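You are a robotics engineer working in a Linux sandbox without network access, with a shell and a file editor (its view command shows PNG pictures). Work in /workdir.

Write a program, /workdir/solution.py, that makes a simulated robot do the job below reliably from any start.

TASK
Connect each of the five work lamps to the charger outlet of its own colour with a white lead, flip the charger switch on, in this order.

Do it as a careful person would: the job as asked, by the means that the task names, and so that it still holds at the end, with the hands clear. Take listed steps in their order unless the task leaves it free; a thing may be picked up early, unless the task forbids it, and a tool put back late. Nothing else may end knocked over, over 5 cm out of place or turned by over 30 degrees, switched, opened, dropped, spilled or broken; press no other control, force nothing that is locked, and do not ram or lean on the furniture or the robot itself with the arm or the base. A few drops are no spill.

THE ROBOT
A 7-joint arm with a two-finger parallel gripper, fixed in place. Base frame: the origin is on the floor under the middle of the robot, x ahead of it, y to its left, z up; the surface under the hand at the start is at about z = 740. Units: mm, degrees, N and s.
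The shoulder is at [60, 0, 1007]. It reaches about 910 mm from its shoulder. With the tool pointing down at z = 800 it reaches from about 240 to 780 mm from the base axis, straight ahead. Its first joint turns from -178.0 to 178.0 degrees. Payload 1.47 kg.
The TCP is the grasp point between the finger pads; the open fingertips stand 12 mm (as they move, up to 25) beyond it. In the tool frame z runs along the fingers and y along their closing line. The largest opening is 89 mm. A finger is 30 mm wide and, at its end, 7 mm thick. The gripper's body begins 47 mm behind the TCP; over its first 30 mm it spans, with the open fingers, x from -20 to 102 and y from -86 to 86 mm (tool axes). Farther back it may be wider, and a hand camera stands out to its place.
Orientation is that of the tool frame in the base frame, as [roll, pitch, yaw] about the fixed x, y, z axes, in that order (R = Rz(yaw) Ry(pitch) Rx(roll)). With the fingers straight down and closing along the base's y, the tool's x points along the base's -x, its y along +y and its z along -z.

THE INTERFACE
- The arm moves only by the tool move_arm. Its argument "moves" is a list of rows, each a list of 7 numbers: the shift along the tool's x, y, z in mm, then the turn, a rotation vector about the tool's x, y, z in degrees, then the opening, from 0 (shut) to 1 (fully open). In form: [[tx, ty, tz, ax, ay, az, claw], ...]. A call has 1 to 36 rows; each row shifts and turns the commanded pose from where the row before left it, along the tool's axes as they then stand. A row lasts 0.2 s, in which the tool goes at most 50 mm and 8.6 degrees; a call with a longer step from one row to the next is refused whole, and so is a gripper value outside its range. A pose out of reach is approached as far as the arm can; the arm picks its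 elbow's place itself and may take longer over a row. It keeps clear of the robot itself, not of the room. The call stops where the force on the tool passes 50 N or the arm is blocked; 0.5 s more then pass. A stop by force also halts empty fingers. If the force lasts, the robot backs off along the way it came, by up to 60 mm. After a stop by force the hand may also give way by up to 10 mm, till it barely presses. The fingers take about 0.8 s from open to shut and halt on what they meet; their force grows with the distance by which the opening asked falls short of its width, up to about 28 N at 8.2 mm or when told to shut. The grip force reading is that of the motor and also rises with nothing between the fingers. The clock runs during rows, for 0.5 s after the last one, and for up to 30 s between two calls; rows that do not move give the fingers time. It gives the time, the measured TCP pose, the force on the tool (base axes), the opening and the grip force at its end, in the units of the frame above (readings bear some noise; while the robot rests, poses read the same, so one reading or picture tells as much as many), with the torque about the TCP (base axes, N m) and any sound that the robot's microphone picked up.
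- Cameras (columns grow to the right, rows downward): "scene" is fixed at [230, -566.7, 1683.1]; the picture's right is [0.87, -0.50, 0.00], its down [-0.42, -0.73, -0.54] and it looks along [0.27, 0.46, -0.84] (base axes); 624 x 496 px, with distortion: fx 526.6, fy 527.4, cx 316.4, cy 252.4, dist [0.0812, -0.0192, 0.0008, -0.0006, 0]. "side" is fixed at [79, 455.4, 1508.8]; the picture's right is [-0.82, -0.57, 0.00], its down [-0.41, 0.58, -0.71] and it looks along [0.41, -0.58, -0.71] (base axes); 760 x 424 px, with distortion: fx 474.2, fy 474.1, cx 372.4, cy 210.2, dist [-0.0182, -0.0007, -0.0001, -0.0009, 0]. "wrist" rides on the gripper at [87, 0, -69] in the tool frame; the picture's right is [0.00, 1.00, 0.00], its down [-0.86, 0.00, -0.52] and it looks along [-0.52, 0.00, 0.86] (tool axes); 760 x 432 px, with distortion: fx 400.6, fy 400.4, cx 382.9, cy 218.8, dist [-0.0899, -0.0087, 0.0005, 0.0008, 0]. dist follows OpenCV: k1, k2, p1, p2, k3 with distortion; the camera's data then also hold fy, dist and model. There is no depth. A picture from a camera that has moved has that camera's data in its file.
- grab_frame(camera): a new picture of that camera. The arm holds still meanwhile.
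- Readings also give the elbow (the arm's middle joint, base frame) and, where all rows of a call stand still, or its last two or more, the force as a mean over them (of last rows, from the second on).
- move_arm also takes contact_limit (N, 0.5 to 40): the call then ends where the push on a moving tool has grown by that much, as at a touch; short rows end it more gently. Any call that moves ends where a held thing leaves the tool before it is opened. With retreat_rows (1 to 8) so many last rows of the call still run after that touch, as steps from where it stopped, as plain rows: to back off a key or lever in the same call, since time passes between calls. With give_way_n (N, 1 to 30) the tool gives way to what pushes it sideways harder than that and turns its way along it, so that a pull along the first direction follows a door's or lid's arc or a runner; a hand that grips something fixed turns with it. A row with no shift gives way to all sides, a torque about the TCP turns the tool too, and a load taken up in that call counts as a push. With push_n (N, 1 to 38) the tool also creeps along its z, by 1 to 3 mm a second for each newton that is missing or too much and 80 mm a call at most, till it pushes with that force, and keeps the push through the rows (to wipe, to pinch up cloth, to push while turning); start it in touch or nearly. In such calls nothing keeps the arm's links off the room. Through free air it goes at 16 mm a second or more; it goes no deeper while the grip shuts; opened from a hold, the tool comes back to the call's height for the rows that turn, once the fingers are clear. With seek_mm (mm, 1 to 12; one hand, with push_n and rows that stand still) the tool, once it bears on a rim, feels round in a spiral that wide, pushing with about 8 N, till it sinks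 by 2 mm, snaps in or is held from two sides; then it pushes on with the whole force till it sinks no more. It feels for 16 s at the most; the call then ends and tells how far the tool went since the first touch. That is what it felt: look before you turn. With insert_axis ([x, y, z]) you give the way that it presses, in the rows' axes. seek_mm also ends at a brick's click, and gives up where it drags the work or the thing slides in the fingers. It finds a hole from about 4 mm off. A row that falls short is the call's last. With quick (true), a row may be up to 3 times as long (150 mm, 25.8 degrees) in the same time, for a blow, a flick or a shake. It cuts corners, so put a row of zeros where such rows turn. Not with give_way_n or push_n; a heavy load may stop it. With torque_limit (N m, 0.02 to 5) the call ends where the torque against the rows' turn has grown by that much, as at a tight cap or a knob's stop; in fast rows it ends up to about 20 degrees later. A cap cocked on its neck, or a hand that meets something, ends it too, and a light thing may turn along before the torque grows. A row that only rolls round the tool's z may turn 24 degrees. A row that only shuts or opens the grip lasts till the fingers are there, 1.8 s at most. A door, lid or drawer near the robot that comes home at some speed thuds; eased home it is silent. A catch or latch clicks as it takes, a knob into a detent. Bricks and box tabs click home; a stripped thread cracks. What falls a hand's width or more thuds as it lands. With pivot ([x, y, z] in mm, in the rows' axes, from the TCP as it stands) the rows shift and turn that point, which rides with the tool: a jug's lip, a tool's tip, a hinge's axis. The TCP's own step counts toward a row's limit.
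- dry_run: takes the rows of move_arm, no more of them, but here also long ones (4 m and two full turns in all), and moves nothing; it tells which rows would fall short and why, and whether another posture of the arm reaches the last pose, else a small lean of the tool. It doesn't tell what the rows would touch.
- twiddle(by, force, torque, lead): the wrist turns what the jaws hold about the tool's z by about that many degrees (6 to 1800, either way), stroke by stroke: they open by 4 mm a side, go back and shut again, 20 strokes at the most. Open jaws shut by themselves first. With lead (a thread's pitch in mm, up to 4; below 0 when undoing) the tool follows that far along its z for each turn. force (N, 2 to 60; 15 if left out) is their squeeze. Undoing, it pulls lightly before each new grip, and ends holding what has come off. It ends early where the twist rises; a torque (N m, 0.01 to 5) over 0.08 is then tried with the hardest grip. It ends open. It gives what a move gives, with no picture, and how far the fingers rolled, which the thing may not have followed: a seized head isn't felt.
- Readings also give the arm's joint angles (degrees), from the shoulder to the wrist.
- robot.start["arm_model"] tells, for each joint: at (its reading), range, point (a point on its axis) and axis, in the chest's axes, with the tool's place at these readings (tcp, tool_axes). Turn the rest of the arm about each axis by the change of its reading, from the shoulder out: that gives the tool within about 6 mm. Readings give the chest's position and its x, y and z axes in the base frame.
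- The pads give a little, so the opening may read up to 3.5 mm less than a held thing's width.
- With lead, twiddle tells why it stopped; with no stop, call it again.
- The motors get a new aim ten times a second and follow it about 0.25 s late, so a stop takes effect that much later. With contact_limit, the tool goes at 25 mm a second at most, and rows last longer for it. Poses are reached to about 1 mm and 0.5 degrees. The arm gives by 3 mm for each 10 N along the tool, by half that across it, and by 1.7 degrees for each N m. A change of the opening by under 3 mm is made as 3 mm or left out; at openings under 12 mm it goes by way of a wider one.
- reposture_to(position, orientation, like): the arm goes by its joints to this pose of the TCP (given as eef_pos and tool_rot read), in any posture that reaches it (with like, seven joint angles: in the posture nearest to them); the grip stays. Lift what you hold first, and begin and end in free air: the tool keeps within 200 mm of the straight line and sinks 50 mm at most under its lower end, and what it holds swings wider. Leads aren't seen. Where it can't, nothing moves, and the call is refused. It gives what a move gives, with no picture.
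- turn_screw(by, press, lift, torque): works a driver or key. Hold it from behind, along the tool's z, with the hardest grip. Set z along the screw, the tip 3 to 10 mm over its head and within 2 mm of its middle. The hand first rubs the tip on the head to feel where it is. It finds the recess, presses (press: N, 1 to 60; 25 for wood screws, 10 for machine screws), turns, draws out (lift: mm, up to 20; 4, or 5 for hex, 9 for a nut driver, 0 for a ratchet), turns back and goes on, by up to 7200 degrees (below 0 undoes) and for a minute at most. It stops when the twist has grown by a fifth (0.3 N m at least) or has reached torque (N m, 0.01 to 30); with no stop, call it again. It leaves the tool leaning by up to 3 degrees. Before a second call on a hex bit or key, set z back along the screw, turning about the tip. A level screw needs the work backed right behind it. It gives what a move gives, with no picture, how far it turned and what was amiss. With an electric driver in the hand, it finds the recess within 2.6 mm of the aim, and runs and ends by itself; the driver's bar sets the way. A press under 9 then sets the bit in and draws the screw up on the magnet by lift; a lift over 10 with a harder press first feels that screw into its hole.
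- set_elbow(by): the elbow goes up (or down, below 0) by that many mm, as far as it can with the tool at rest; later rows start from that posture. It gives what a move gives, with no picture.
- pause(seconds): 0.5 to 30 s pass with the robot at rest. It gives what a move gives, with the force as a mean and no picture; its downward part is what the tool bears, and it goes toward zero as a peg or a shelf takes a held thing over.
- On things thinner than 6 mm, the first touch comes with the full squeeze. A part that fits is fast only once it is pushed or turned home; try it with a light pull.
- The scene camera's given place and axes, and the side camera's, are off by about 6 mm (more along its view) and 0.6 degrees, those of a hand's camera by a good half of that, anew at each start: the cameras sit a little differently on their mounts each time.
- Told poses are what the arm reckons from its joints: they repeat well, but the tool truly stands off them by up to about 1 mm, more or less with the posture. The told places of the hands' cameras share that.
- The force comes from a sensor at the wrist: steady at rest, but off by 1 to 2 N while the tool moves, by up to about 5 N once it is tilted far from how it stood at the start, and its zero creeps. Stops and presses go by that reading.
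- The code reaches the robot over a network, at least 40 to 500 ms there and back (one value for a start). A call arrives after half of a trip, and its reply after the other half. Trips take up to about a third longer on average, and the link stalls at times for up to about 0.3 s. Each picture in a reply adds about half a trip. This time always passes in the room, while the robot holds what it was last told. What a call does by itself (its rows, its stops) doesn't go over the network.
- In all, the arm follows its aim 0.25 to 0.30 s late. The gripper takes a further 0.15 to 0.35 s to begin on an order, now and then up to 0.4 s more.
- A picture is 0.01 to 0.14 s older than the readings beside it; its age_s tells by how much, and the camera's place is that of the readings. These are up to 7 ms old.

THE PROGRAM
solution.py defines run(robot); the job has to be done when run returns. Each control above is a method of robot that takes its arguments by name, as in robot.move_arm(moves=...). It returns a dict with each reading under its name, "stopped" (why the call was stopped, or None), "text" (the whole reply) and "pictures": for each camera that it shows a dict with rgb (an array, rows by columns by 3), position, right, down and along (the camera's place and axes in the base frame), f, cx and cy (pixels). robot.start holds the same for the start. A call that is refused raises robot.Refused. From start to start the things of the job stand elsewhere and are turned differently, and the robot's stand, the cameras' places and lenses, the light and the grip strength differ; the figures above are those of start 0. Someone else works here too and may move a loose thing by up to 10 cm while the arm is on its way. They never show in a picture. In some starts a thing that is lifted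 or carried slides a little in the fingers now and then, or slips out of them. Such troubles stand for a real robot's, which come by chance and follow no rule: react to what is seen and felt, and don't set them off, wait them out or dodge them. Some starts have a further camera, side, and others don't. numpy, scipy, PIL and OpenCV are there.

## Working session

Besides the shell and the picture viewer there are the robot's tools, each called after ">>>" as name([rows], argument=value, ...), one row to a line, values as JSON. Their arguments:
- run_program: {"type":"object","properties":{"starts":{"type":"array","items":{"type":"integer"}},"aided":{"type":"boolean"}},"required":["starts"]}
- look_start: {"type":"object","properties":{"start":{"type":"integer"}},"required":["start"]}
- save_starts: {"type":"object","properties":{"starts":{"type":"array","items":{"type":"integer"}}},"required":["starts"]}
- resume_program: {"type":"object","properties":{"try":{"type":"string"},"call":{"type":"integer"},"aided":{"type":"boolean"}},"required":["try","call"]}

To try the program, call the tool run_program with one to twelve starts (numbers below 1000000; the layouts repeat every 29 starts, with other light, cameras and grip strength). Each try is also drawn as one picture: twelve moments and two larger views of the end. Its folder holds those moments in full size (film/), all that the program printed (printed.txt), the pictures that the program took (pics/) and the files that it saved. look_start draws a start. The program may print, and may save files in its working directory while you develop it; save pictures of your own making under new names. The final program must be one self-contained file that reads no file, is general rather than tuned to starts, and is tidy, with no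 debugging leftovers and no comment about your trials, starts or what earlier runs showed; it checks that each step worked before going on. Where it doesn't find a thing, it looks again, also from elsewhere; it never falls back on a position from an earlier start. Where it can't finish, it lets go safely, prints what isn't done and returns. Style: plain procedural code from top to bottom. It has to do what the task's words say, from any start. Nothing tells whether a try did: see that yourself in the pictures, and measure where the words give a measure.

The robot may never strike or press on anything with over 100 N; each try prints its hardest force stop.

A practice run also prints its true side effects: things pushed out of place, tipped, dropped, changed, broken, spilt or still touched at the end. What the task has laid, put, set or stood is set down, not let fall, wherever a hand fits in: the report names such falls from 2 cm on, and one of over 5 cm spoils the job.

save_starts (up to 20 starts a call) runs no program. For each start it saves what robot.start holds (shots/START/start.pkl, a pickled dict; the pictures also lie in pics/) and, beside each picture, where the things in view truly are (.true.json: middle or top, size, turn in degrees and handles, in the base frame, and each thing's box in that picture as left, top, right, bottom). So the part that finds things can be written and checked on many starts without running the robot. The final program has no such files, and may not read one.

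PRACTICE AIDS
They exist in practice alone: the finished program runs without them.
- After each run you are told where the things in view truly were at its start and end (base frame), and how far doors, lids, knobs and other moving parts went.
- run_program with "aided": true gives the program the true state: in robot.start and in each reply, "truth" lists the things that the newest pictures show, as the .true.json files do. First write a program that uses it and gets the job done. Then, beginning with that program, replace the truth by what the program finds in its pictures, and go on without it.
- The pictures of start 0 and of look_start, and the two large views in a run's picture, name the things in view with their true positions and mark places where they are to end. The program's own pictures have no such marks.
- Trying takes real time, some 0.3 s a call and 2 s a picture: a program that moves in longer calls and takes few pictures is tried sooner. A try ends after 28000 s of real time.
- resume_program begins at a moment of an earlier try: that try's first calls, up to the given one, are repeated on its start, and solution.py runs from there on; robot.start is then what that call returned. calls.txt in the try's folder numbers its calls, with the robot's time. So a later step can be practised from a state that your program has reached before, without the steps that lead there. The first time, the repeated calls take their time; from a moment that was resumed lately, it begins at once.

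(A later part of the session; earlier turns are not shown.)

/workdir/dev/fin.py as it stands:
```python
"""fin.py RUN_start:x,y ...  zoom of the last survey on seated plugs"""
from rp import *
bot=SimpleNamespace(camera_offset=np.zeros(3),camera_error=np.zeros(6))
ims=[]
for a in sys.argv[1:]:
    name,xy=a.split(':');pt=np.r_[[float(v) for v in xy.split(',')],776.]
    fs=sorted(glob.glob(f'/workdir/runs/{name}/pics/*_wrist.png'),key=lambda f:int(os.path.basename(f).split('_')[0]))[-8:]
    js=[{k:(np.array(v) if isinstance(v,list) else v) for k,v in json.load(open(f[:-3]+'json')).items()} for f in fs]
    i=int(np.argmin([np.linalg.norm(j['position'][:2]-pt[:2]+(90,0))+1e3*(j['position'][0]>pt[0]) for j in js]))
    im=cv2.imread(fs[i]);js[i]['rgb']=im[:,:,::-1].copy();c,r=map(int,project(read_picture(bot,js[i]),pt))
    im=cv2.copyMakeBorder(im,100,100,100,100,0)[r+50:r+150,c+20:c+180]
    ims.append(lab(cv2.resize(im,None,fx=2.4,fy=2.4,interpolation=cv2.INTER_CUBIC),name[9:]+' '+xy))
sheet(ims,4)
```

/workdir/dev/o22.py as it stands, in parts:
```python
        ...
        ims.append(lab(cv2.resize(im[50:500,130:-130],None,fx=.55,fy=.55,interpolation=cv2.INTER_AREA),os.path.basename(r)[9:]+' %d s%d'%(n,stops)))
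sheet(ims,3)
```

>>> run_program(starts=[498950,769952,380290,449064,554067,352599,560303,653012,323429,17657,940604,904927], aided=false)

```text
start 498950: the program ran to its end; ended at 1461 s after 728 calls; force stops 0; side effects: none; picture: runs/042_start498950/film.png
truly, at the start (base frame, mm): charging lead middle [428.0, 249.0, 742.0]; charging plug middle [434.0, 121.0, 746.0], turned -92.0 degrees; charging plug middle [477.0, 130.0, 746.0], turned -64.0 degrees; charging lead middle [633.0, 314.0, 742.0]; charging plug middle [604.0, 189.0, 746.0], turned -108.0 degrees; charging plug middle [647.0, 186.0, 746.0], turned -81.0 degrees; charging lead middle [572.0, -112.0, 742.0]; charging plug middle [545.0, -11.0, 746.0], turned -168.0 degrees; charging plug middle [579.0, 17.0, 746.0], turned 92.0 degrees; charging lead middle [384.0, -308.0, 742.0]; charging plug middle [423.0, -185.0, 746.0], turned -109.0 degrees; charging plug middle [462.0, -206.0, 746.0], turned -127.0 degrees; charging lead middle [625.0, -315.0, 742.0]; charging plug middle [587.0, -200.0, 746.0], turned 137.0 degrees; charging plug middle [628.0, -184.0, 746.0], turned 102.0 degrees; charger switch middle [739.0, -126.0, 818.0], slid to 0.0 (shut 0.0, open 14.0)
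truly, at the end (base frame, mm): charging lead middle [549.0, 117.0, 758.0]; charging plug middle [662.0, 23.0, 776.0], turned -173.0 degrees; charging plug middle [659.0, 199.0, 776.0], turned 172.0 degrees; charging lead middle [593.0, 123.0, 775.0]; charging plug middle [662.0, 280.0, 776.0], turned 90.0 degrees; charging plug middle [662.0, -21.0, 776.0], turned -82.0 degrees; charging lead middle [553.0, 21.0, 754.0]; charging plug middle [662.0, 121.0, 776.0], turned 16.0 degrees; charging plug middle [662.0, -109.0, 776.0], turned -18.0 degrees; charging lead middle [544.0, -159.0, 755.0]; charging plug middle [662.0, -65.0, 776.0], turned 1.0 degrees; charging plug middle [663.0, -250.0, 776.0], turned 38.0 degrees; charging lead middle [544.0, -232.0, 757.0]; charging plug middle [662.0, -153.0, 776.0], turned 1.0 degrees; charging plug middle [663.0, -330.0, 776.0], turned 41.0 degrees; charger switch middle [739.0, -140.0, 818.0], slid to 14.0 (shut 0.0, open 14.0)
truly, parts that move: charger switch slides from 0 (shut) to 14 (open) mm: 0 at the start, 0 to 14 on the way, 14 at the end
Done: all five lamps are connected and the charger is on.

start 769952: the program ran to its end; ended at 753 s after 374 calls; force stops 0; side effects: none; picture: runs/042_start769952/film.png
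truly, at the start (base frame, mm): charging lead middle [424.0, 130.0, 742.0]; charging plug middle [424.0, 2.0, 746.0], turned -95.0 degrees; charging plug middle [467.0, 9.0, 746.0], turned -67.0 degrees; charging lead middle [632.0, 193.0, 742.0]; charging plug middle [585.0, 74.0, 746.0], turned -89.0 degrees; charging plug middle [627.0, 64.0, 746.0], turned 57.0 degrees; charging lead middle [517.0, -246.0, 742.0]; charging plug middle [434.0, -148.0, 746.0], turned -51.0 degrees; charging plug middle [471.0, -126.0, 746.0], turned -69.0 degrees; charging lead middle [434.0, -387.0, 742.0]; charging plug middle [430.0, -258.0, 746.0], turned -89.0 degrees; charging plug middle [473.0, -264.0, 746.0], turned -108.0 degrees; charging lead middle [584.0, -452.0, 742.0]; charging plug middle [583.0, -323.0, 746.0], turned -91.0 degrees; charging plug middle [627.0, -330.0, 746.0], turned -109.0 degrees; charger switch middle [739.0, -176.0, 818.0], slid to 0.0 (shut 0.0, open 14.0)
truly, at the end (base frame, mm): charging lead middle [543.0, 63.0, 756.0]; charging plug middle [662.0, -27.0, 776.0], turned -174.0 degrees; charging plug middle [662.0, 150.0, 776.0], turned 54.0 degrees; charging lead middle [598.0, 94.0, 762.0]; charging plug middle [662.0, -71.0, 776.0], turned -5.0 degrees; charging plug middle [663.0, 230.0, 776.0], turned 39.0 degrees; charging lead middle [550.0, -47.0, 757.0]; charging plug middle [662.0, 70.0, 776.0], turned 157.0 degrees; charging plug middle [662.0, -159.0, 776.0], turned 72.0 degrees; charging lead middle [543.0, -291.0, 757.0]; charging plug middle [662.0, -203.0, 776.0], turned 72.0 degrees; charging plug middle [662.0, -381.0, 776.0], turned 146.0 degrees; charging lead middle [543.0, -205.0, 756.0]; charging plug middle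 [662.0, -115.0, 776.0], turned -179.0 degrees; charging plug middle [660.0, -300.0, 776.0], turned -8.0 degrees; charger switch middle [739.0, -190.0, 818.0], slid to 14.0 (shut 0.0, open 14.0)
truly, parts that move: charger switch slides from 0 (shut) to 14 (open) mm: 0 at the start, 0 to 14 on the way, 14 at the end
Done: all five lamps are connected and the charger is on.

start 380290: the program ran to its end; ended at 840 s after 401 calls; force stops 0; side effects: none; picture: runs/042_start380290/film.png
truly, at the start (base frame, mm): charging lead middle [438.0, 55.0, 743.0]; charging plug middle [360.0, -45.0, 746.0], turned -34.0 degrees; charging plug middle [398.0, -69.0, 746.0], turned -12.0 degrees; charging lead middle [483.0, 129.0, 743.0]; charging plug middle [471.0, 2.0, 747.0], turned -86.0 degrees; charging plug middle [515.0, 5.0, 746.0], turned -72.0 degrees; charging lead middle [608.0, -162.0, 742.0]; charging plug middle [592.0, -42.0, 746.0], turned -110.0 degrees; charging plug middle [635.0, -33.0, 746.0], turned 85.0 degrees; charging lead middle [489.0, -328.0, 742.0]; charging plug middle [403.0, -232.0, 746.0], turned -49.0 degrees; charging plug middle [440.0, -209.0, 746.0], turned -68.0 degrees; charging lead middle [623.0, -495.0, 742.0]; charging plug middle [573.0, -376.0, 746.0], turned -69.0 degrees; charging plug middle [616.0, -366.0, 746.0], turned -87.0 degrees; charger switch middle [739.0, -226.0, 818.0], slid to 0.0 (shut 0.0, open 14.0)
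truly, at the end (base frame, mm): charging lead middle [570.0, 37.0, 771.0]; charging plug middle [662.0, -77.0, 776.0], turned 29.0 degrees; charging plug middle [662.0, 100.0, 776.0], turned 64.0 degrees; charging lead middle [564.0, 35.0, 760.0]; charging plug middle [661.0, -121.0, 777.0], turned -5.0 degrees; charging plug middle [660.0, 180.0, 776.0], turned 156.0 degrees; charging lead middle [549.0, -99.0, 758.0]; charging plug middle [662.0, -209.0, 776.0], turned -119.0 degrees; charging plug middle [659.0, 20.0, 776.0], turned -159.0 degrees; charging lead middle [545.0, -255.0, 755.0]; charging plug middle [662.0, -165.0, 776.0], turned -16.0 degrees; charging plug middle [662.0, -350.0, 776.0], turned 52.0 degrees; charging lead middle [624.0, -396.0, 764.0]; charging plug middle [662.0, -253.0, 776.0], turned 105.0 degrees; charging plug middle [662.0, -431.0, 777.0], turned -115.0 degrees; charger switch middle [739.0, -240.0, 818.0], slid to 14.0 (shut 0.0, open 14.0)
truly, parts that move: charger switch slides from 0 (shut) to 14 (open) mm: 0 at the start, 0 to 14 on the way, 14 at the end
Done: all five lamps are connected and the charger is on.

start 449064: the program ran to its end; ended at 820 s after 419 calls; force stops 0; side effects: none; picture: runs/042_start449064/film.png
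truly, at the start (base frame, mm): charging lead middle [393.0, 117.0, 742.0]; charging plug middle [363.0, -8.0, 746.0], turned -109.0 degrees; charging plug middle [407.0, -11.0, 746.0], turned -81.0 degrees; charging lead middle [597.0, 256.0, 742.0]; charging plug middle [566.0, 132.0, 746.0], turned -109.0 degrees; charging plug middle [610.0, 128.0, 746.0], turned -81.0 degrees; charging lead middle [547.0, -143.0, 742.0]; charging plug middle [577.0, -18.0, 746.0], turned -105.0 degrees; charging plug middle [617.0, -35.0, 746.0], turned -123.0 degrees; charging lead middle [419.0, -365.0, 742.0]; charging plug middle [440.0, -238.0, 746.0], turned -101.0 degrees; charging plug middle [482.0, -252.0, 746.0], turned -119.0 degrees; charging lead middle [635.0, -372.0, 742.0]; charging plug middle [601.0, -255.0, 746.0], turned -87.0 degrees; charging plug middle [642.0, -240.0, 746.0], turned 94.0 degrees; charger switch middle [739.0, -176.0, 818.0], slid to 0.0 (shut 0.0, open 14.0)
truly, at the end (base frame, mm): charging lead middle [543.0, 63.0, 758.0]; charging plug middle [662.0, -27.0, 776.0], turned -3.0 degrees; charging plug middle [662.0, 150.0, 776.0], turned 71.0 degrees; charging lead middle [565.0, 79.0, 758.0]; charging plug middle [662.0, -71.0, 776.0], turned 14.0 degrees; charging plug middle [662.0, 230.0, 776.0], turned 89.0 degrees; charging lead middle [550.0, -44.0, 755.0]; charging plug middle [662.0, 70.0, 776.0], turned 64.0 degrees; charging plug middle [662.0, -159.0, 776.0], turned 0.0 degrees; charging lead middle [546.0, -290.0, 757.0]; charging plug middle [662.0, -203.0, 776.0], turned 15.0 degrees; charging plug middle [663.0, -380.0, 776.0], turned 154.0 degrees; charging lead middle [546.0, -212.0, 755.0]; charging plug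 middle [662.0, -115.0, 776.0], turned 8.0 degrees; charging plug middle [660.0, -299.0, 776.0], turned -56.0 degrees; charger switch middle [739.0, -190.0, 818.0], slid to 14.0 (shut 0.0, open 14.0)
truly, parts that move: charger switch slides from 0 (shut) to 14 (open) mm: 0 at the start, 0 to 14 on the way, 14 at the end
Done: all five lamps are connected and the charger is on.

start 554067: the program ran to its end; ended at 660 s after 329 calls; force stops 0; side effects: none; picture: runs/042_start554067/film.png
truly, at the start (base frame, mm): charging lead middle [433.0, 91.0, 742.0]; charging plug middle [377.0, -25.0, 746.0], turned -121.0 degrees; charging plug middle [419.0, -37.0, 746.0], turned -93.0 degrees; charging lead middle [503.0, 224.0, 742.0]; charging plug middle [536.0, 100.0, 746.0], turned -81.0 degrees; charging plug middle [576.0, 118.0, 746.0], turned -53.0 degrees; charging lead middle [476.0, -164.0, 742.0]; charging plug middle [474.0, -35.0, 746.0], turned -90.0 degrees; charging plug middle [518.0, -42.0, 746.0], turned -109.0 degrees; charging lead middle [339.0, -361.0, 742.0]; charging plug middle [389.0, -242.0, 746.0], turned -114.0 degrees; charging plug middle [426.0, -266.0, 746.0], turned -132.0 degrees; charging lead middle [521.0, -489.0, 742.0]; charging plug middle [537.0, -361.0, 746.0], turned -98.0 degrees; charging plug middle [579.0, -374.0, 746.0], turned -117.0 degrees; charger switch middle [739.0, -176.0, 818.0], slid to 0.0 (shut 0.0, open 14.0)
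truly, at the end (base frame, mm): charging lead middle [543.0, 63.0, 757.0]; charging plug middle [662.0, -27.0, 776.0], turned 152.0 degrees; charging plug middle [662.0, 151.0, 776.0], turned -161.0 degrees; charging lead middle [566.0, 80.0, 757.0]; charging plug middle [662.0, -71.0, 776.0], turned -172.0 degrees; charging plug middle [662.0, 231.0, 776.0], turned -176.0 degrees; charging lead middle [550.0, -45.0, 756.0]; charging plug middle [663.0, 70.0, 776.0], turned 6.0 degrees; charging plug middle [662.0, -159.0, 776.0], turned 7.0 degrees; charging lead middle [544.0, -210.0, 757.0]; charging plug middle [662.0, -115.0, 776.0], turned -13.0 degrees; charging plug middle [663.0, -300.0, 776.0], turned 95.0 degrees; charging lead middle [544.0, -295.0, 757.0]; charging plug middle [662.0, -203.0, 776.0], turned -29.0 degrees; charging plug middle [663.0, -380.0, 776.0], turned 13.0 degrees; charger switch middle [739.0, -190.0, 818.0], slid to 14.0 (shut 0.0, open 14.0)
truly, parts that move: charger switch slides from 0 (shut) to 14 (open) mm: 0 at the start, 0 to 14 on the way, 14 at the end
Done: all five lamps are connected and the charger is on.

start 352599: the program ran to its end; ended at 637 s after 327 calls; force stops 0; side effects: none; picture: runs/042_start352599/film.png
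truly, at the start (base frame, mm): charging lead middle [422.0, 45.0, 742.0]; charging plug middle [397.0, -81.0, 746.0], turned -106.0 degrees; charging plug middle [441.0, -82.0, 746.0], turned -78.0 degrees; charging lead middle [601.0, 130.0, 742.0]; charging plug middle [578.0, 3.0, 746.0], turned -105.0 degrees; charging plug middle [622.0, 3.0, 746.0], turned -77.0 degrees; charging lead middle [576.0, -182.0, 742.0]; charging plug middle [489.0, -87.0, 746.0], turned -49.0 degrees; charging plug middle [527.0, -63.0, 746.0], turned -68.0 degrees; charging lead middle [489.0, -348.0, 742.0]; charging plug middle [395.0, -260.0, 746.0], turned -44.0 degrees; charging plug middle [430.0, -234.0, 746.0], turned -63.0 degrees; charging lead middle [643.0, -457.0, 742.0]; charging plug middle [603.0, -335.0, 746.0], turned -73.0 degrees; charging plug middle [647.0, -328.0, 746.0], turned -92.0 degrees; charger switch middle [739.0, -226.0, 818.0], slid to 0.0 (shut 0.0, open 14.0)
truly, at the end (base frame, mm): charging lead middle [543.0, 13.0, 757.0]; charging plug middle [662.0, -77.0, 776.0], turned -152.0 degrees; charging plug middle [662.0, 100.0, 776.0], turned 95.0 degrees; charging lead middle [567.0, 29.0, 758.0]; charging plug middle [662.0, -121.0, 776.0], turned 66.0 degrees; charging plug middle [659.0, 179.0, 776.0], turned 158.0 degrees; charging lead middle [553.0, -93.0, 757.0]; charging plug middle [663.0, 20.0, 776.0], turned 140.0 degrees; charging plug middle [662.0, -209.0, 776.0], turned 125.0 degrees; charging lead middle [543.0, -350.0, 754.0]; charging plug middle [662.0, -253.0, 776.0], turned 64.0 degrees; charging plug middle [659.0, -430.0, 776.0], turned -87.0 degrees; charging lead middle [544.0, -256.0, 758.0]; charging plug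 middle [662.0, -165.0, 776.0], turned 106.0 degrees; charging plug middle [662.0, -350.0, 776.0], turned 160.0 degrees; charger switch middle [739.0, -240.0, 818.0], slid to 14.0 (shut 0.0, open 14.0)
truly, parts that move: charger switch slides from 0 (shut) to 14 (open) mm: 0 at the start, 0 to 14 on the way, 14 at the end
Done: all five lamps are connected and the charger is on.

start 560303: the program ran to its end; ended at 724 s after 384 calls; force stops 0; side effects: none; picture: runs/042_start560303/film.png
truly, at the start (base frame, mm): charging lead middle [375.0, 126.0, 742.0]; charging plug middle [400.0, 0.0, 746.0], turned -84.0 degrees; charging plug middle [441.0, 16.0, 746.0], turned -56.0 degrees; charging lead middle [651.0, 319.0, 742.0]; charging plug middle [641.0, 191.0, 746.0], turned -99.0 degrees; charging plug middle [685.0, 195.0, 746.0], turned -72.0 degrees; charging lead middle [656.0, -45.0, 742.0]; charging plug middle [559.0, 40.0, 746.0], turned 128.0 degrees; charging plug middle [594.0, 68.0, 746.0], turned -55.0 degrees; charging lead middle [427.0, -246.0, 742.0]; charging plug middle [436.0, -118.0, 746.0], turned -95.0 degrees; charging plug middle [479.0, -128.0, 746.0], turned -114.0 degrees; charging lead middle [557.0, -402.0, 742.0]; charging plug middle [607.0, -284.0, 746.0], turned -114.0 degrees; charging plug middle [644.0, -307.0, 746.0], turned -132.0 degrees; charger switch middle [789.0, -126.0, 818.0], slid to 0.0 (shut 0.0, open 14.0)
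truly, at the end (base frame, mm): charging lead middle [592.0, 112.0, 757.0]; charging plug middle [712.0, 23.0, 776.0], turned 11.0 degrees; charging plug middle [710.0, 200.0, 776.0], turned -128.0 degrees; charging lead middle [615.0, 130.0, 756.0]; charging plug middle [712.0, -21.0, 776.0], turned -180.0 degrees; charging plug middle [712.0, 281.0, 776.0], turned -179.0 degrees; charging lead middle [656.0, -19.0, 762.0]; charging plug middle [713.0, 120.0, 776.0], turned 140.0 degrees; charging plug middle [712.0, -109.0, 776.0], turned 157.0 degrees; charging lead middle [594.0, -161.0, 757.0]; charging plug middle [712.0, -65.0, 776.0], turned 154.0 degrees; charging plug middle [713.0, -251.0, 776.0], turned -12.0 degrees; charging lead middle [593.0, -243.0, 756.0]; charging plug middle [712.0, -153.0, 776.0], turned 46.0 degrees; charging plug middle [711.0, -329.0, 776.0], turned -86.0 degrees; charger switch middle [789.0, -140.0, 818.0], slid to 14.0 (shut 0.0, open 14.0)
truly, parts that move: charger switch slides from 0 (shut) to 14 (open) mm: 0 at the start, 0 to 14 on the way, 14 at the end
Done: all five lamps are connected and the charger is on.

start 653012: the program ran to its end; ended at 1251 s after 582 calls; force stops 0; side effects: none; picture: runs/042_start653012/film.png
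truly, at the start (base frame, mm): charging lead middle [414.0, 114.0, 742.0]; charging plug middle [416.0, -15.0, 746.0], turned -94.0 degrees; charging plug middle [460.0, -7.0, 746.0], turned -66.0 degrees; charging lead middle [629.0, 203.0, 742.0]; charging plug middle [588.0, 89.0, 746.0], turned -30.0 degrees; charging plug middle [628.0, 71.0, 746.0], turned 78.0 degrees; charging lead middle [535.0, -221.0, 742.0]; charging plug middle [543.0, -130.0, 746.0], turned -177.0 degrees; charging plug middle [583.0, -111.0, 746.0], turned -160.0 degrees; charging lead middle [470.0, -440.0, 742.0]; charging plug middle [462.0, -312.0, 746.0], turned -76.0 degrees; charging plug middle [506.0, -317.0, 746.0], turned 84.0 degrees; charging lead middle [661.0, -453.0, 742.0]; charging plug middle [591.0, -345.0, 746.0], turned -58.0 degrees; charging plug middle [631.0, -327.0, 746.0], turned -77.0 degrees; charger switch middle [739.0, -176.0, 818.0], slid to 0.0 (shut 0.0, open 14.0)
truly, at the end (base frame, mm): charging lead middle [544.0, 63.0, 755.0]; charging plug middle [662.0, -27.0, 776.0], turned 158.0 degrees; charging plug middle [663.0, 151.0, 776.0], turned 143.0 degrees; charging lead middle [566.0, 78.0, 756.0]; charging plug middle [662.0, -71.0, 776.0], turned -149.0 degrees; charging plug middle [660.0, 230.0, 776.0], turned -90.0 degrees; charging lead middle [580.0, -44.0, 760.0]; charging plug middle [662.0, -159.0, 776.0], turned 177.0 degrees; charging plug middle [663.0, 71.0, 776.0], turned -22.0 degrees; charging lead middle [545.0, -281.0, 757.0]; charging plug middle [662.0, -203.0, 776.0], turned 48.0 degrees; charging plug middle [662.0, -380.0, 776.0], turned 161.0 degrees; charging lead middle [551.0, -236.0, 756.0]; charging plug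 middle [662.0, -115.0, 776.0], turned -79.0 degrees; charging plug middle [662.0, -301.0, 776.0], turned -1.0 degrees; charger switch middle [739.0, -190.0, 818.0], slid to 14.0 (shut 0.0, open 14.0)
truly, parts that move: charger switch slides from 0 (shut) to 14 (open) mm: 0 at the start, 0 to 14 on the way, 14 at the end
Done: all five lamps are connected and the charger is on.

start 323429: the program ran to its end; ended at 900 s after 425 calls; force stops 0; side effects: none; picture: runs/042_start323429/film.png
truly, at the start (base frame, mm): charging lead middle [407.0, 259.0, 742.0]; charging plug middle [445.0, 136.0, 746.0], turned -78.0 degrees; charging plug middle [484.0, 156.0, 746.0], turned -50.0 degrees; charging lead middle [661.0, 198.0, 742.0]; charging plug middle [636.0, 72.0, 746.0], turned -106.0 degrees; charging plug middle [680.0, 71.0, 746.0], turned -79.0 degrees; charging lead middle [598.0, -12.0, 742.0]; charging plug middle [550.0, 107.0, 746.0], turned -69.0 degrees; charging plug middle [593.0, 116.0, 746.0], turned -88.0 degrees; charging lead middle [528.0, -246.0, 742.0]; charging plug middle [441.0, -151.0, 746.0], turned -49.0 degrees; charging plug middle [478.0, -127.0, 746.0], turned -67.0 degrees; charging lead middle [605.0, -373.0, 742.0]; charging plug middle [632.0, -247.0, 746.0], turned -103.0 degrees; charging plug middle [673.0, -263.0, 746.0], turned -122.0 degrees; charger switch middle [789.0, -76.0, 818.0], slid to 0.0 (shut 0.0, open 14.0)
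truly, at the end (base frame, mm): charging lead middle [593.0, 163.0, 758.0]; charging plug middle [712.0, 73.0, 776.0], turned -126.0 degrees; charging plug middle [712.0, 250.0, 776.0], turned 77.0 degrees; charging lead middle [622.0, 167.0, 763.0]; charging plug middle [712.0, 330.0, 776.0], turned -89.0 degrees; charging plug middle [712.0, 29.0, 776.0], turned 90.0 degrees; charging lead middle [613.0, 95.0, 754.0]; charging plug middle [690.0, 168.0, 776.0], turned -9.0 degrees; charging plug middle [711.0, -58.0, 776.0], turned -59.0 degrees; charging lead middle [593.0, -108.0, 756.0]; charging plug middle [712.0, -15.0, 776.0], turned 25.0 degrees; charging plug middle [709.0, -200.0, 776.0], turned -2.0 degrees; charging lead middle [591.0, -192.0, 756.0]; charging plug middle [712.0, -103.0, 776.0], turned 38.0 degrees; charging plug middle [709.0, -278.0, 776.0], turned 62.0 degrees; charger switch middle [789.0, -90.0, 818.0], slid to 14.0 (shut 0.0, open 14.0)
truly, parts that move: charger switch slides from 0 (shut) to 14 (open) mm: 0 at the start, 0 to 14 on the way, 14 at the end
Done: all five lamps are connected and the charger is on.

start 17657: the program ran to its end; ended at 1120 s after 511 calls; force stops 0; side effects: none; picture: runs/042_start17657/film.png
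truly, at the start (base frame, mm): charging lead middle [551.0, 44.0, 743.0]; charging plug middle [596.0, -66.0, 746.0], turned -75.0 degrees; charging plug middle [638.0, -54.0, 746.0], turned 127.0 degrees; charging lead middle [637.0, 256.0, 742.0]; charging plug middle [587.0, 147.0, 746.0], turned 19.0 degrees; charging plug middle [625.0, 125.0, 746.0], turned 74.0 degrees; charging lead middle [563.0, -88.0, 742.0]; charging plug middle [491.0, 19.0, 746.0], turned -50.0 degrees; charging plug middle [532.0, 37.0, 746.0], turned 119.0 degrees; charging lead middle [439.0, -402.0, 742.0]; charging plug middle [451.0, -273.0, 746.0], turned -97.0 degrees; charging plug middle [493.0, -285.0, 746.0], turned -115.0 degrees; charging lead middle [624.0, -386.0, 742.0]; charging plug middle [564.0, -280.0, 746.0], turned -85.0 degrees; charging plug middle [600.0, -256.0, 746.0], turned 107.0 degrees; charger switch middle [739.0, -176.0, 818.0], slid to 0.0 (shut 0.0, open 14.0)
truly, at the end (base frame, mm): charging lead middle [563.0, 73.0, 759.0]; charging plug middle [662.0, -71.0, 776.0], turned 16.0 degrees; charging plug middle [660.0, 230.0, 776.0], turned 107.0 degrees; charging lead middle [546.0, 46.0, 754.0]; charging plug middle [662.0, -27.0, 776.0], turned -169.0 degrees; charging plug middle [662.0, 150.0, 776.0], turned 145.0 degrees; charging lead middle [553.0, -30.0, 757.0]; charging plug middle [662.0, -159.0, 776.0], turned -168.0 degrees; charging plug middle [663.0, 70.0, 776.0], turned 136.0 degrees; charging lead middle [544.0, -293.0, 757.0]; charging plug middle [662.0, -203.0, 776.0], turned 171.0 degrees; charging plug middle [663.0, -380.0, 776.0], turned 92.0 degrees; charging lead middle [543.0, -202.0, 756.0]; charging plug middle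 [662.0, -115.0, 776.0], turned 155.0 degrees; charging plug middle [660.0, -299.0, 776.0], turned 89.0 degrees; charger switch middle [739.0, -190.0, 818.0], slid to 14.0 (shut 0.0, open 14.0)
truly, parts that move: charger switch slides from 0 (shut) to 14 (open) mm: 0 at the start, 0 to 14 on the way, 14 at the end
Done: all five lamps are connected and the charger is on.

start 940604: the program ran to its end; ended at 984 s after 454 calls; force stops 0; side effects: none; picture: runs/042_start940604/film.png
truly, at the start (base frame, mm): charging lead middle [418.0, 148.0, 742.0]; charging plug middle [392.0, 22.0, 746.0], turned -107.0 degrees; charging plug middle [435.0, 21.0, 746.0], turned -79.0 degrees; charging lead middle [615.0, 170.0, 742.0]; charging plug middle [603.0, 42.0, 746.0], turned -101.0 degrees; charging plug middle [647.0, 45.0, 746.0], turned -73.0 degrees; charging lead middle [575.0, -211.0, 742.0]; charging plug middle [587.0, -83.0, 746.0], turned -76.0 degrees; charging plug middle [630.0, -95.0, 746.0], turned 89.0 degrees; charging lead middle [578.0, -359.0, 743.0]; charging plug middle [566.0, -232.0, 746.0], turned -95.0 degrees; charging plug middle [610.0, -234.0, 746.0], turned 164.0 degrees; charging lead middle [502.0, -445.0, 743.0]; charging plug middle [532.0, -319.0, 746.0], turned 67.0 degrees; charging plug middle [572.0, -337.0, 746.0], turned -114.0 degrees; charger switch middle [739.0, -176.0, 818.0], slid to 0.0 (shut 0.0, open 14.0)
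truly, at the end (base frame, mm): charging lead middle [565.0, 80.0, 760.0]; charging plug middle [662.0, -71.0, 776.0], turned -7.0 degrees; charging plug middle [662.0, 230.0, 776.0], turned 102.0 degrees; charging lead middle [546.0, 60.0, 755.0]; charging plug middle [662.0, -27.0, 776.0], turned -167.0 degrees; charging plug middle [662.0, 150.0, 776.0], turned 104.0 degrees; charging lead middle [607.0, -103.0, 765.0]; charging plug middle [661.0, 68.0, 776.0], turned -165.0 degrees; charging plug middle [662.0, -159.0, 776.0], turned 89.0 degrees; charging lead middle [546.0, -225.0, 757.0]; charging plug middle [662.0, -115.0, 776.0], turned 20.0 degrees; charging plug middle [660.0, -300.0, 776.0], turned 91.0 degrees; charging lead middle [545.0, -297.0, 754.0]; charging plug middle [662.0, -203.0, 776.0], turned 163.0 degrees; charging plug middle [662.0, -380.0, 776.0], turned 163.0 degrees; charger switch middle [739.0, -190.0, 818.0], slid to 14.0 (shut 0.0, open 14.0)
truly, parts that move: charger switch slides from 0 (shut) to 14 (open) mm: 0 at the start, 0 to 14 on the way, 14 at the end
Done: all five lamps are connected and the charger is on.

start 904927: the program ran to its end; ended at 1046 s after 487 calls; force stops 0; side effects: none; picture: runs/042_start904927/film.png
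truly, at the start (base frame, mm): charging lead middle [419.0, 299.0, 742.0]; charging plug middle [476.0, 183.0, 746.0], turned -69.0 degrees; charging plug middle [511.0, 209.0, 746.0], turned -41.0 degrees; charging lead middle [624.0, 331.0, 742.0]; charging plug middle [627.0, 216.0, 746.0], turned 16.0 degrees; charging plug middle [670.0, 207.0, 746.0], turned 173.0 degrees; charging lead middle [584.0, -106.0, 742.0]; charging plug middle [519.0, -4.0, 746.0], turned -130.0 degrees; charging plug middle [554.0, 23.0, 746.0], turned 109.0 degrees; charging lead middle [438.0, -377.0, 742.0]; charging plug middle [410.0, -251.0, 746.0], turned -79.0 degrees; charging plug middle [454.0, -249.0, 746.0], turned -98.0 degrees; charging lead middle [602.0, -395.0, 742.0]; charging plug middle [593.0, -266.0, 746.0], turned -87.0 degrees; charging plug middle [637.0, -271.0, 746.0], turned -106.0 degrees; charger switch middle [739.0, -126.0, 818.0], slid to 0.0 (shut 0.0, open 14.0)
truly, at the end (base frame, mm): charging lead middle [544.0, 117.0, 757.0]; charging plug middle [662.0, 23.0, 776.0], turned 4.0 degrees; charging plug middle [662.0, 201.0, 776.0], turned 62.0 degrees; charging lead middle [554.0, 27.0, 759.0]; charging plug middle [662.0, 120.0, 776.0], turned -87.0 degrees; charging plug middle [662.0, -109.0, 776.0], turned -90.0 degrees; charging lead middle [565.0, 131.0, 757.0]; charging plug middle [662.0, 280.0, 776.0], turned -130.0 degrees; charging plug middle [662.0, -21.0, 776.0], turned 47.0 degrees; charging lead middle [544.0, -246.0, 756.0]; charging plug middle [662.0, -153.0, 776.0], turned 150.0 degrees; charging plug middle [662.0, -331.0, 776.0], turned -167.0 degrees; charging lead middle [545.0, -158.0, 757.0]; charging plug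 middle [662.0, -65.0, 777.0], turned 173.0 degrees; charging plug middle [663.0, -250.0, 776.0], turned 42.0 degrees; charger switch middle [739.0, -140.0, 818.0], slid to 14.0 (shut 0.0, open 14.0)
truly, parts that move: charger switch slides from 0 (shut) to 14 (open) mm: 0 at the start, 0 to 14 on the way, 14 at the end
Done: all five lamps are connected and the charger is on.
```

```bash
cd /workdir; md5sum solution.py dev/final_v9.py; cd dev; sed -i 's/fx=3,fy=3/fx=2.4,fy=2.4/; s/sheet(ims,3)/sheet(ims,4)/' fin.py; python fin.py 042_start323429:690,168 042_start323429:709,-200 042_start323429:709,-278 042_start323429:711,-58 042_start498950:659,199 042_start380290:659,20 042_start380290:661,-121 042_start352599:659,179 042_start352599:659,-430 042_start940604:661,68 041_start399453:657,-330 041_start348710:659,-300 041_start454556:659,230 041_start569975:659,70 041_start405995:661,-159 041_start344115:661,-302
```

```text
6eafdfd577fcf96f723b56646c527691  solution.py
6eafdfd577fcf96f723b56646c527691  dev/final_v9.py
```

View /workdir/view/s.jpg

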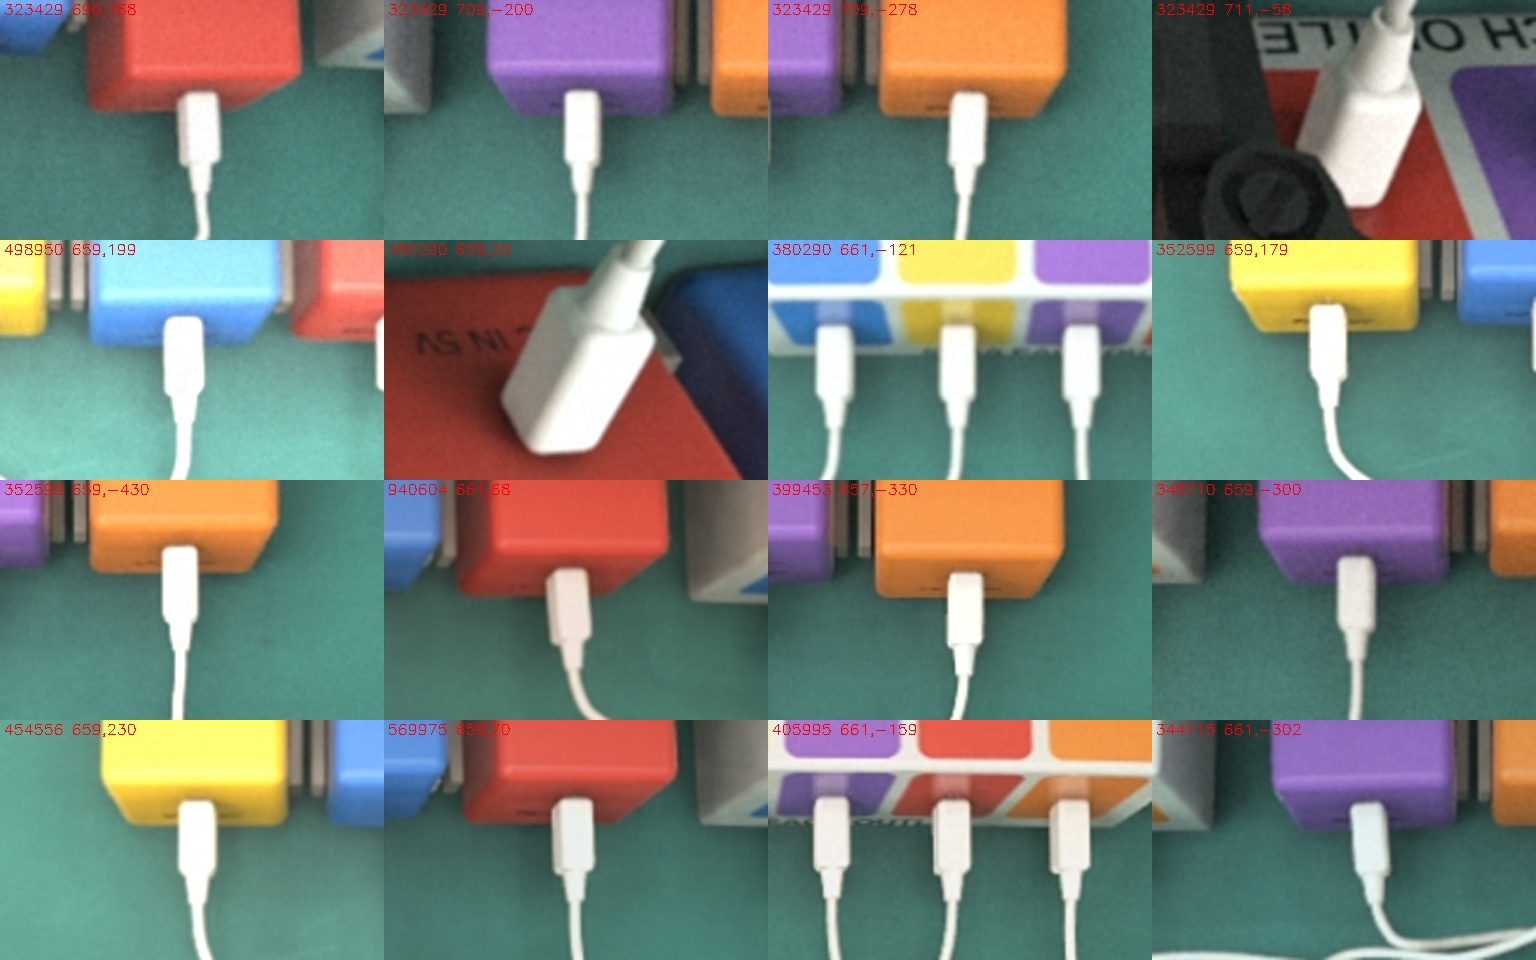

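View /workdir/runs/042_start498950/film.png

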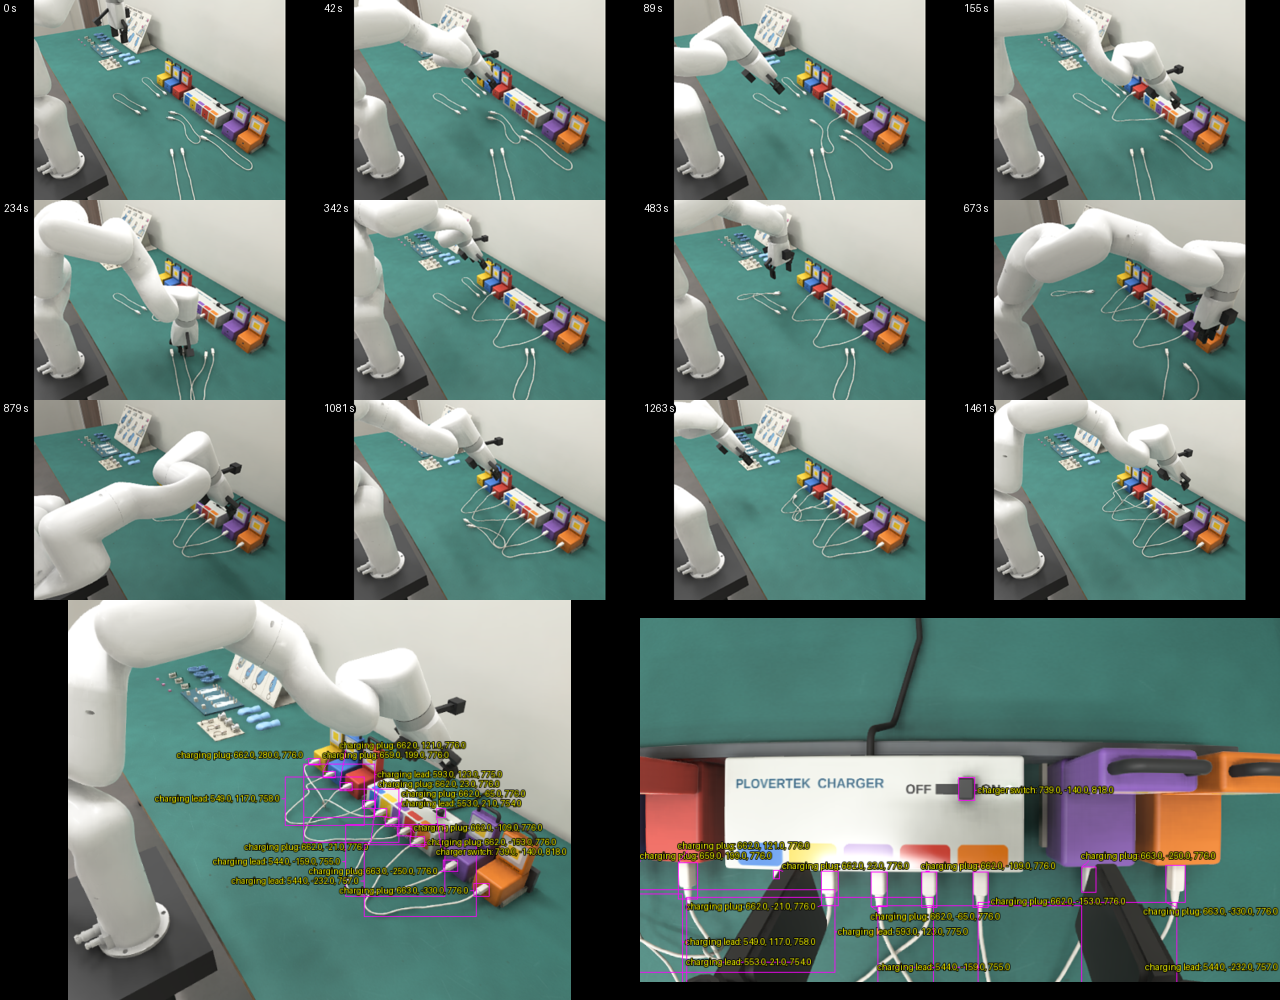

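```bash
cd /workdir && md5sum solution.py dev/final_v9.py && python3 -m py_compile solution.py && wc -l solution.py && grep -nE "open\(|pickle|truth|imwrite|imread|np\.load|np\.save" solution.py; ls
```

```text
6eafdfd577fcf96f723b56646c527691  solution.py
6eafdfd577fcf96f723b56646c527691  dev/final_v9.py
1420 solution.py
__pycache__
dev
pics
runs
shots
solution.py
start0
view
```

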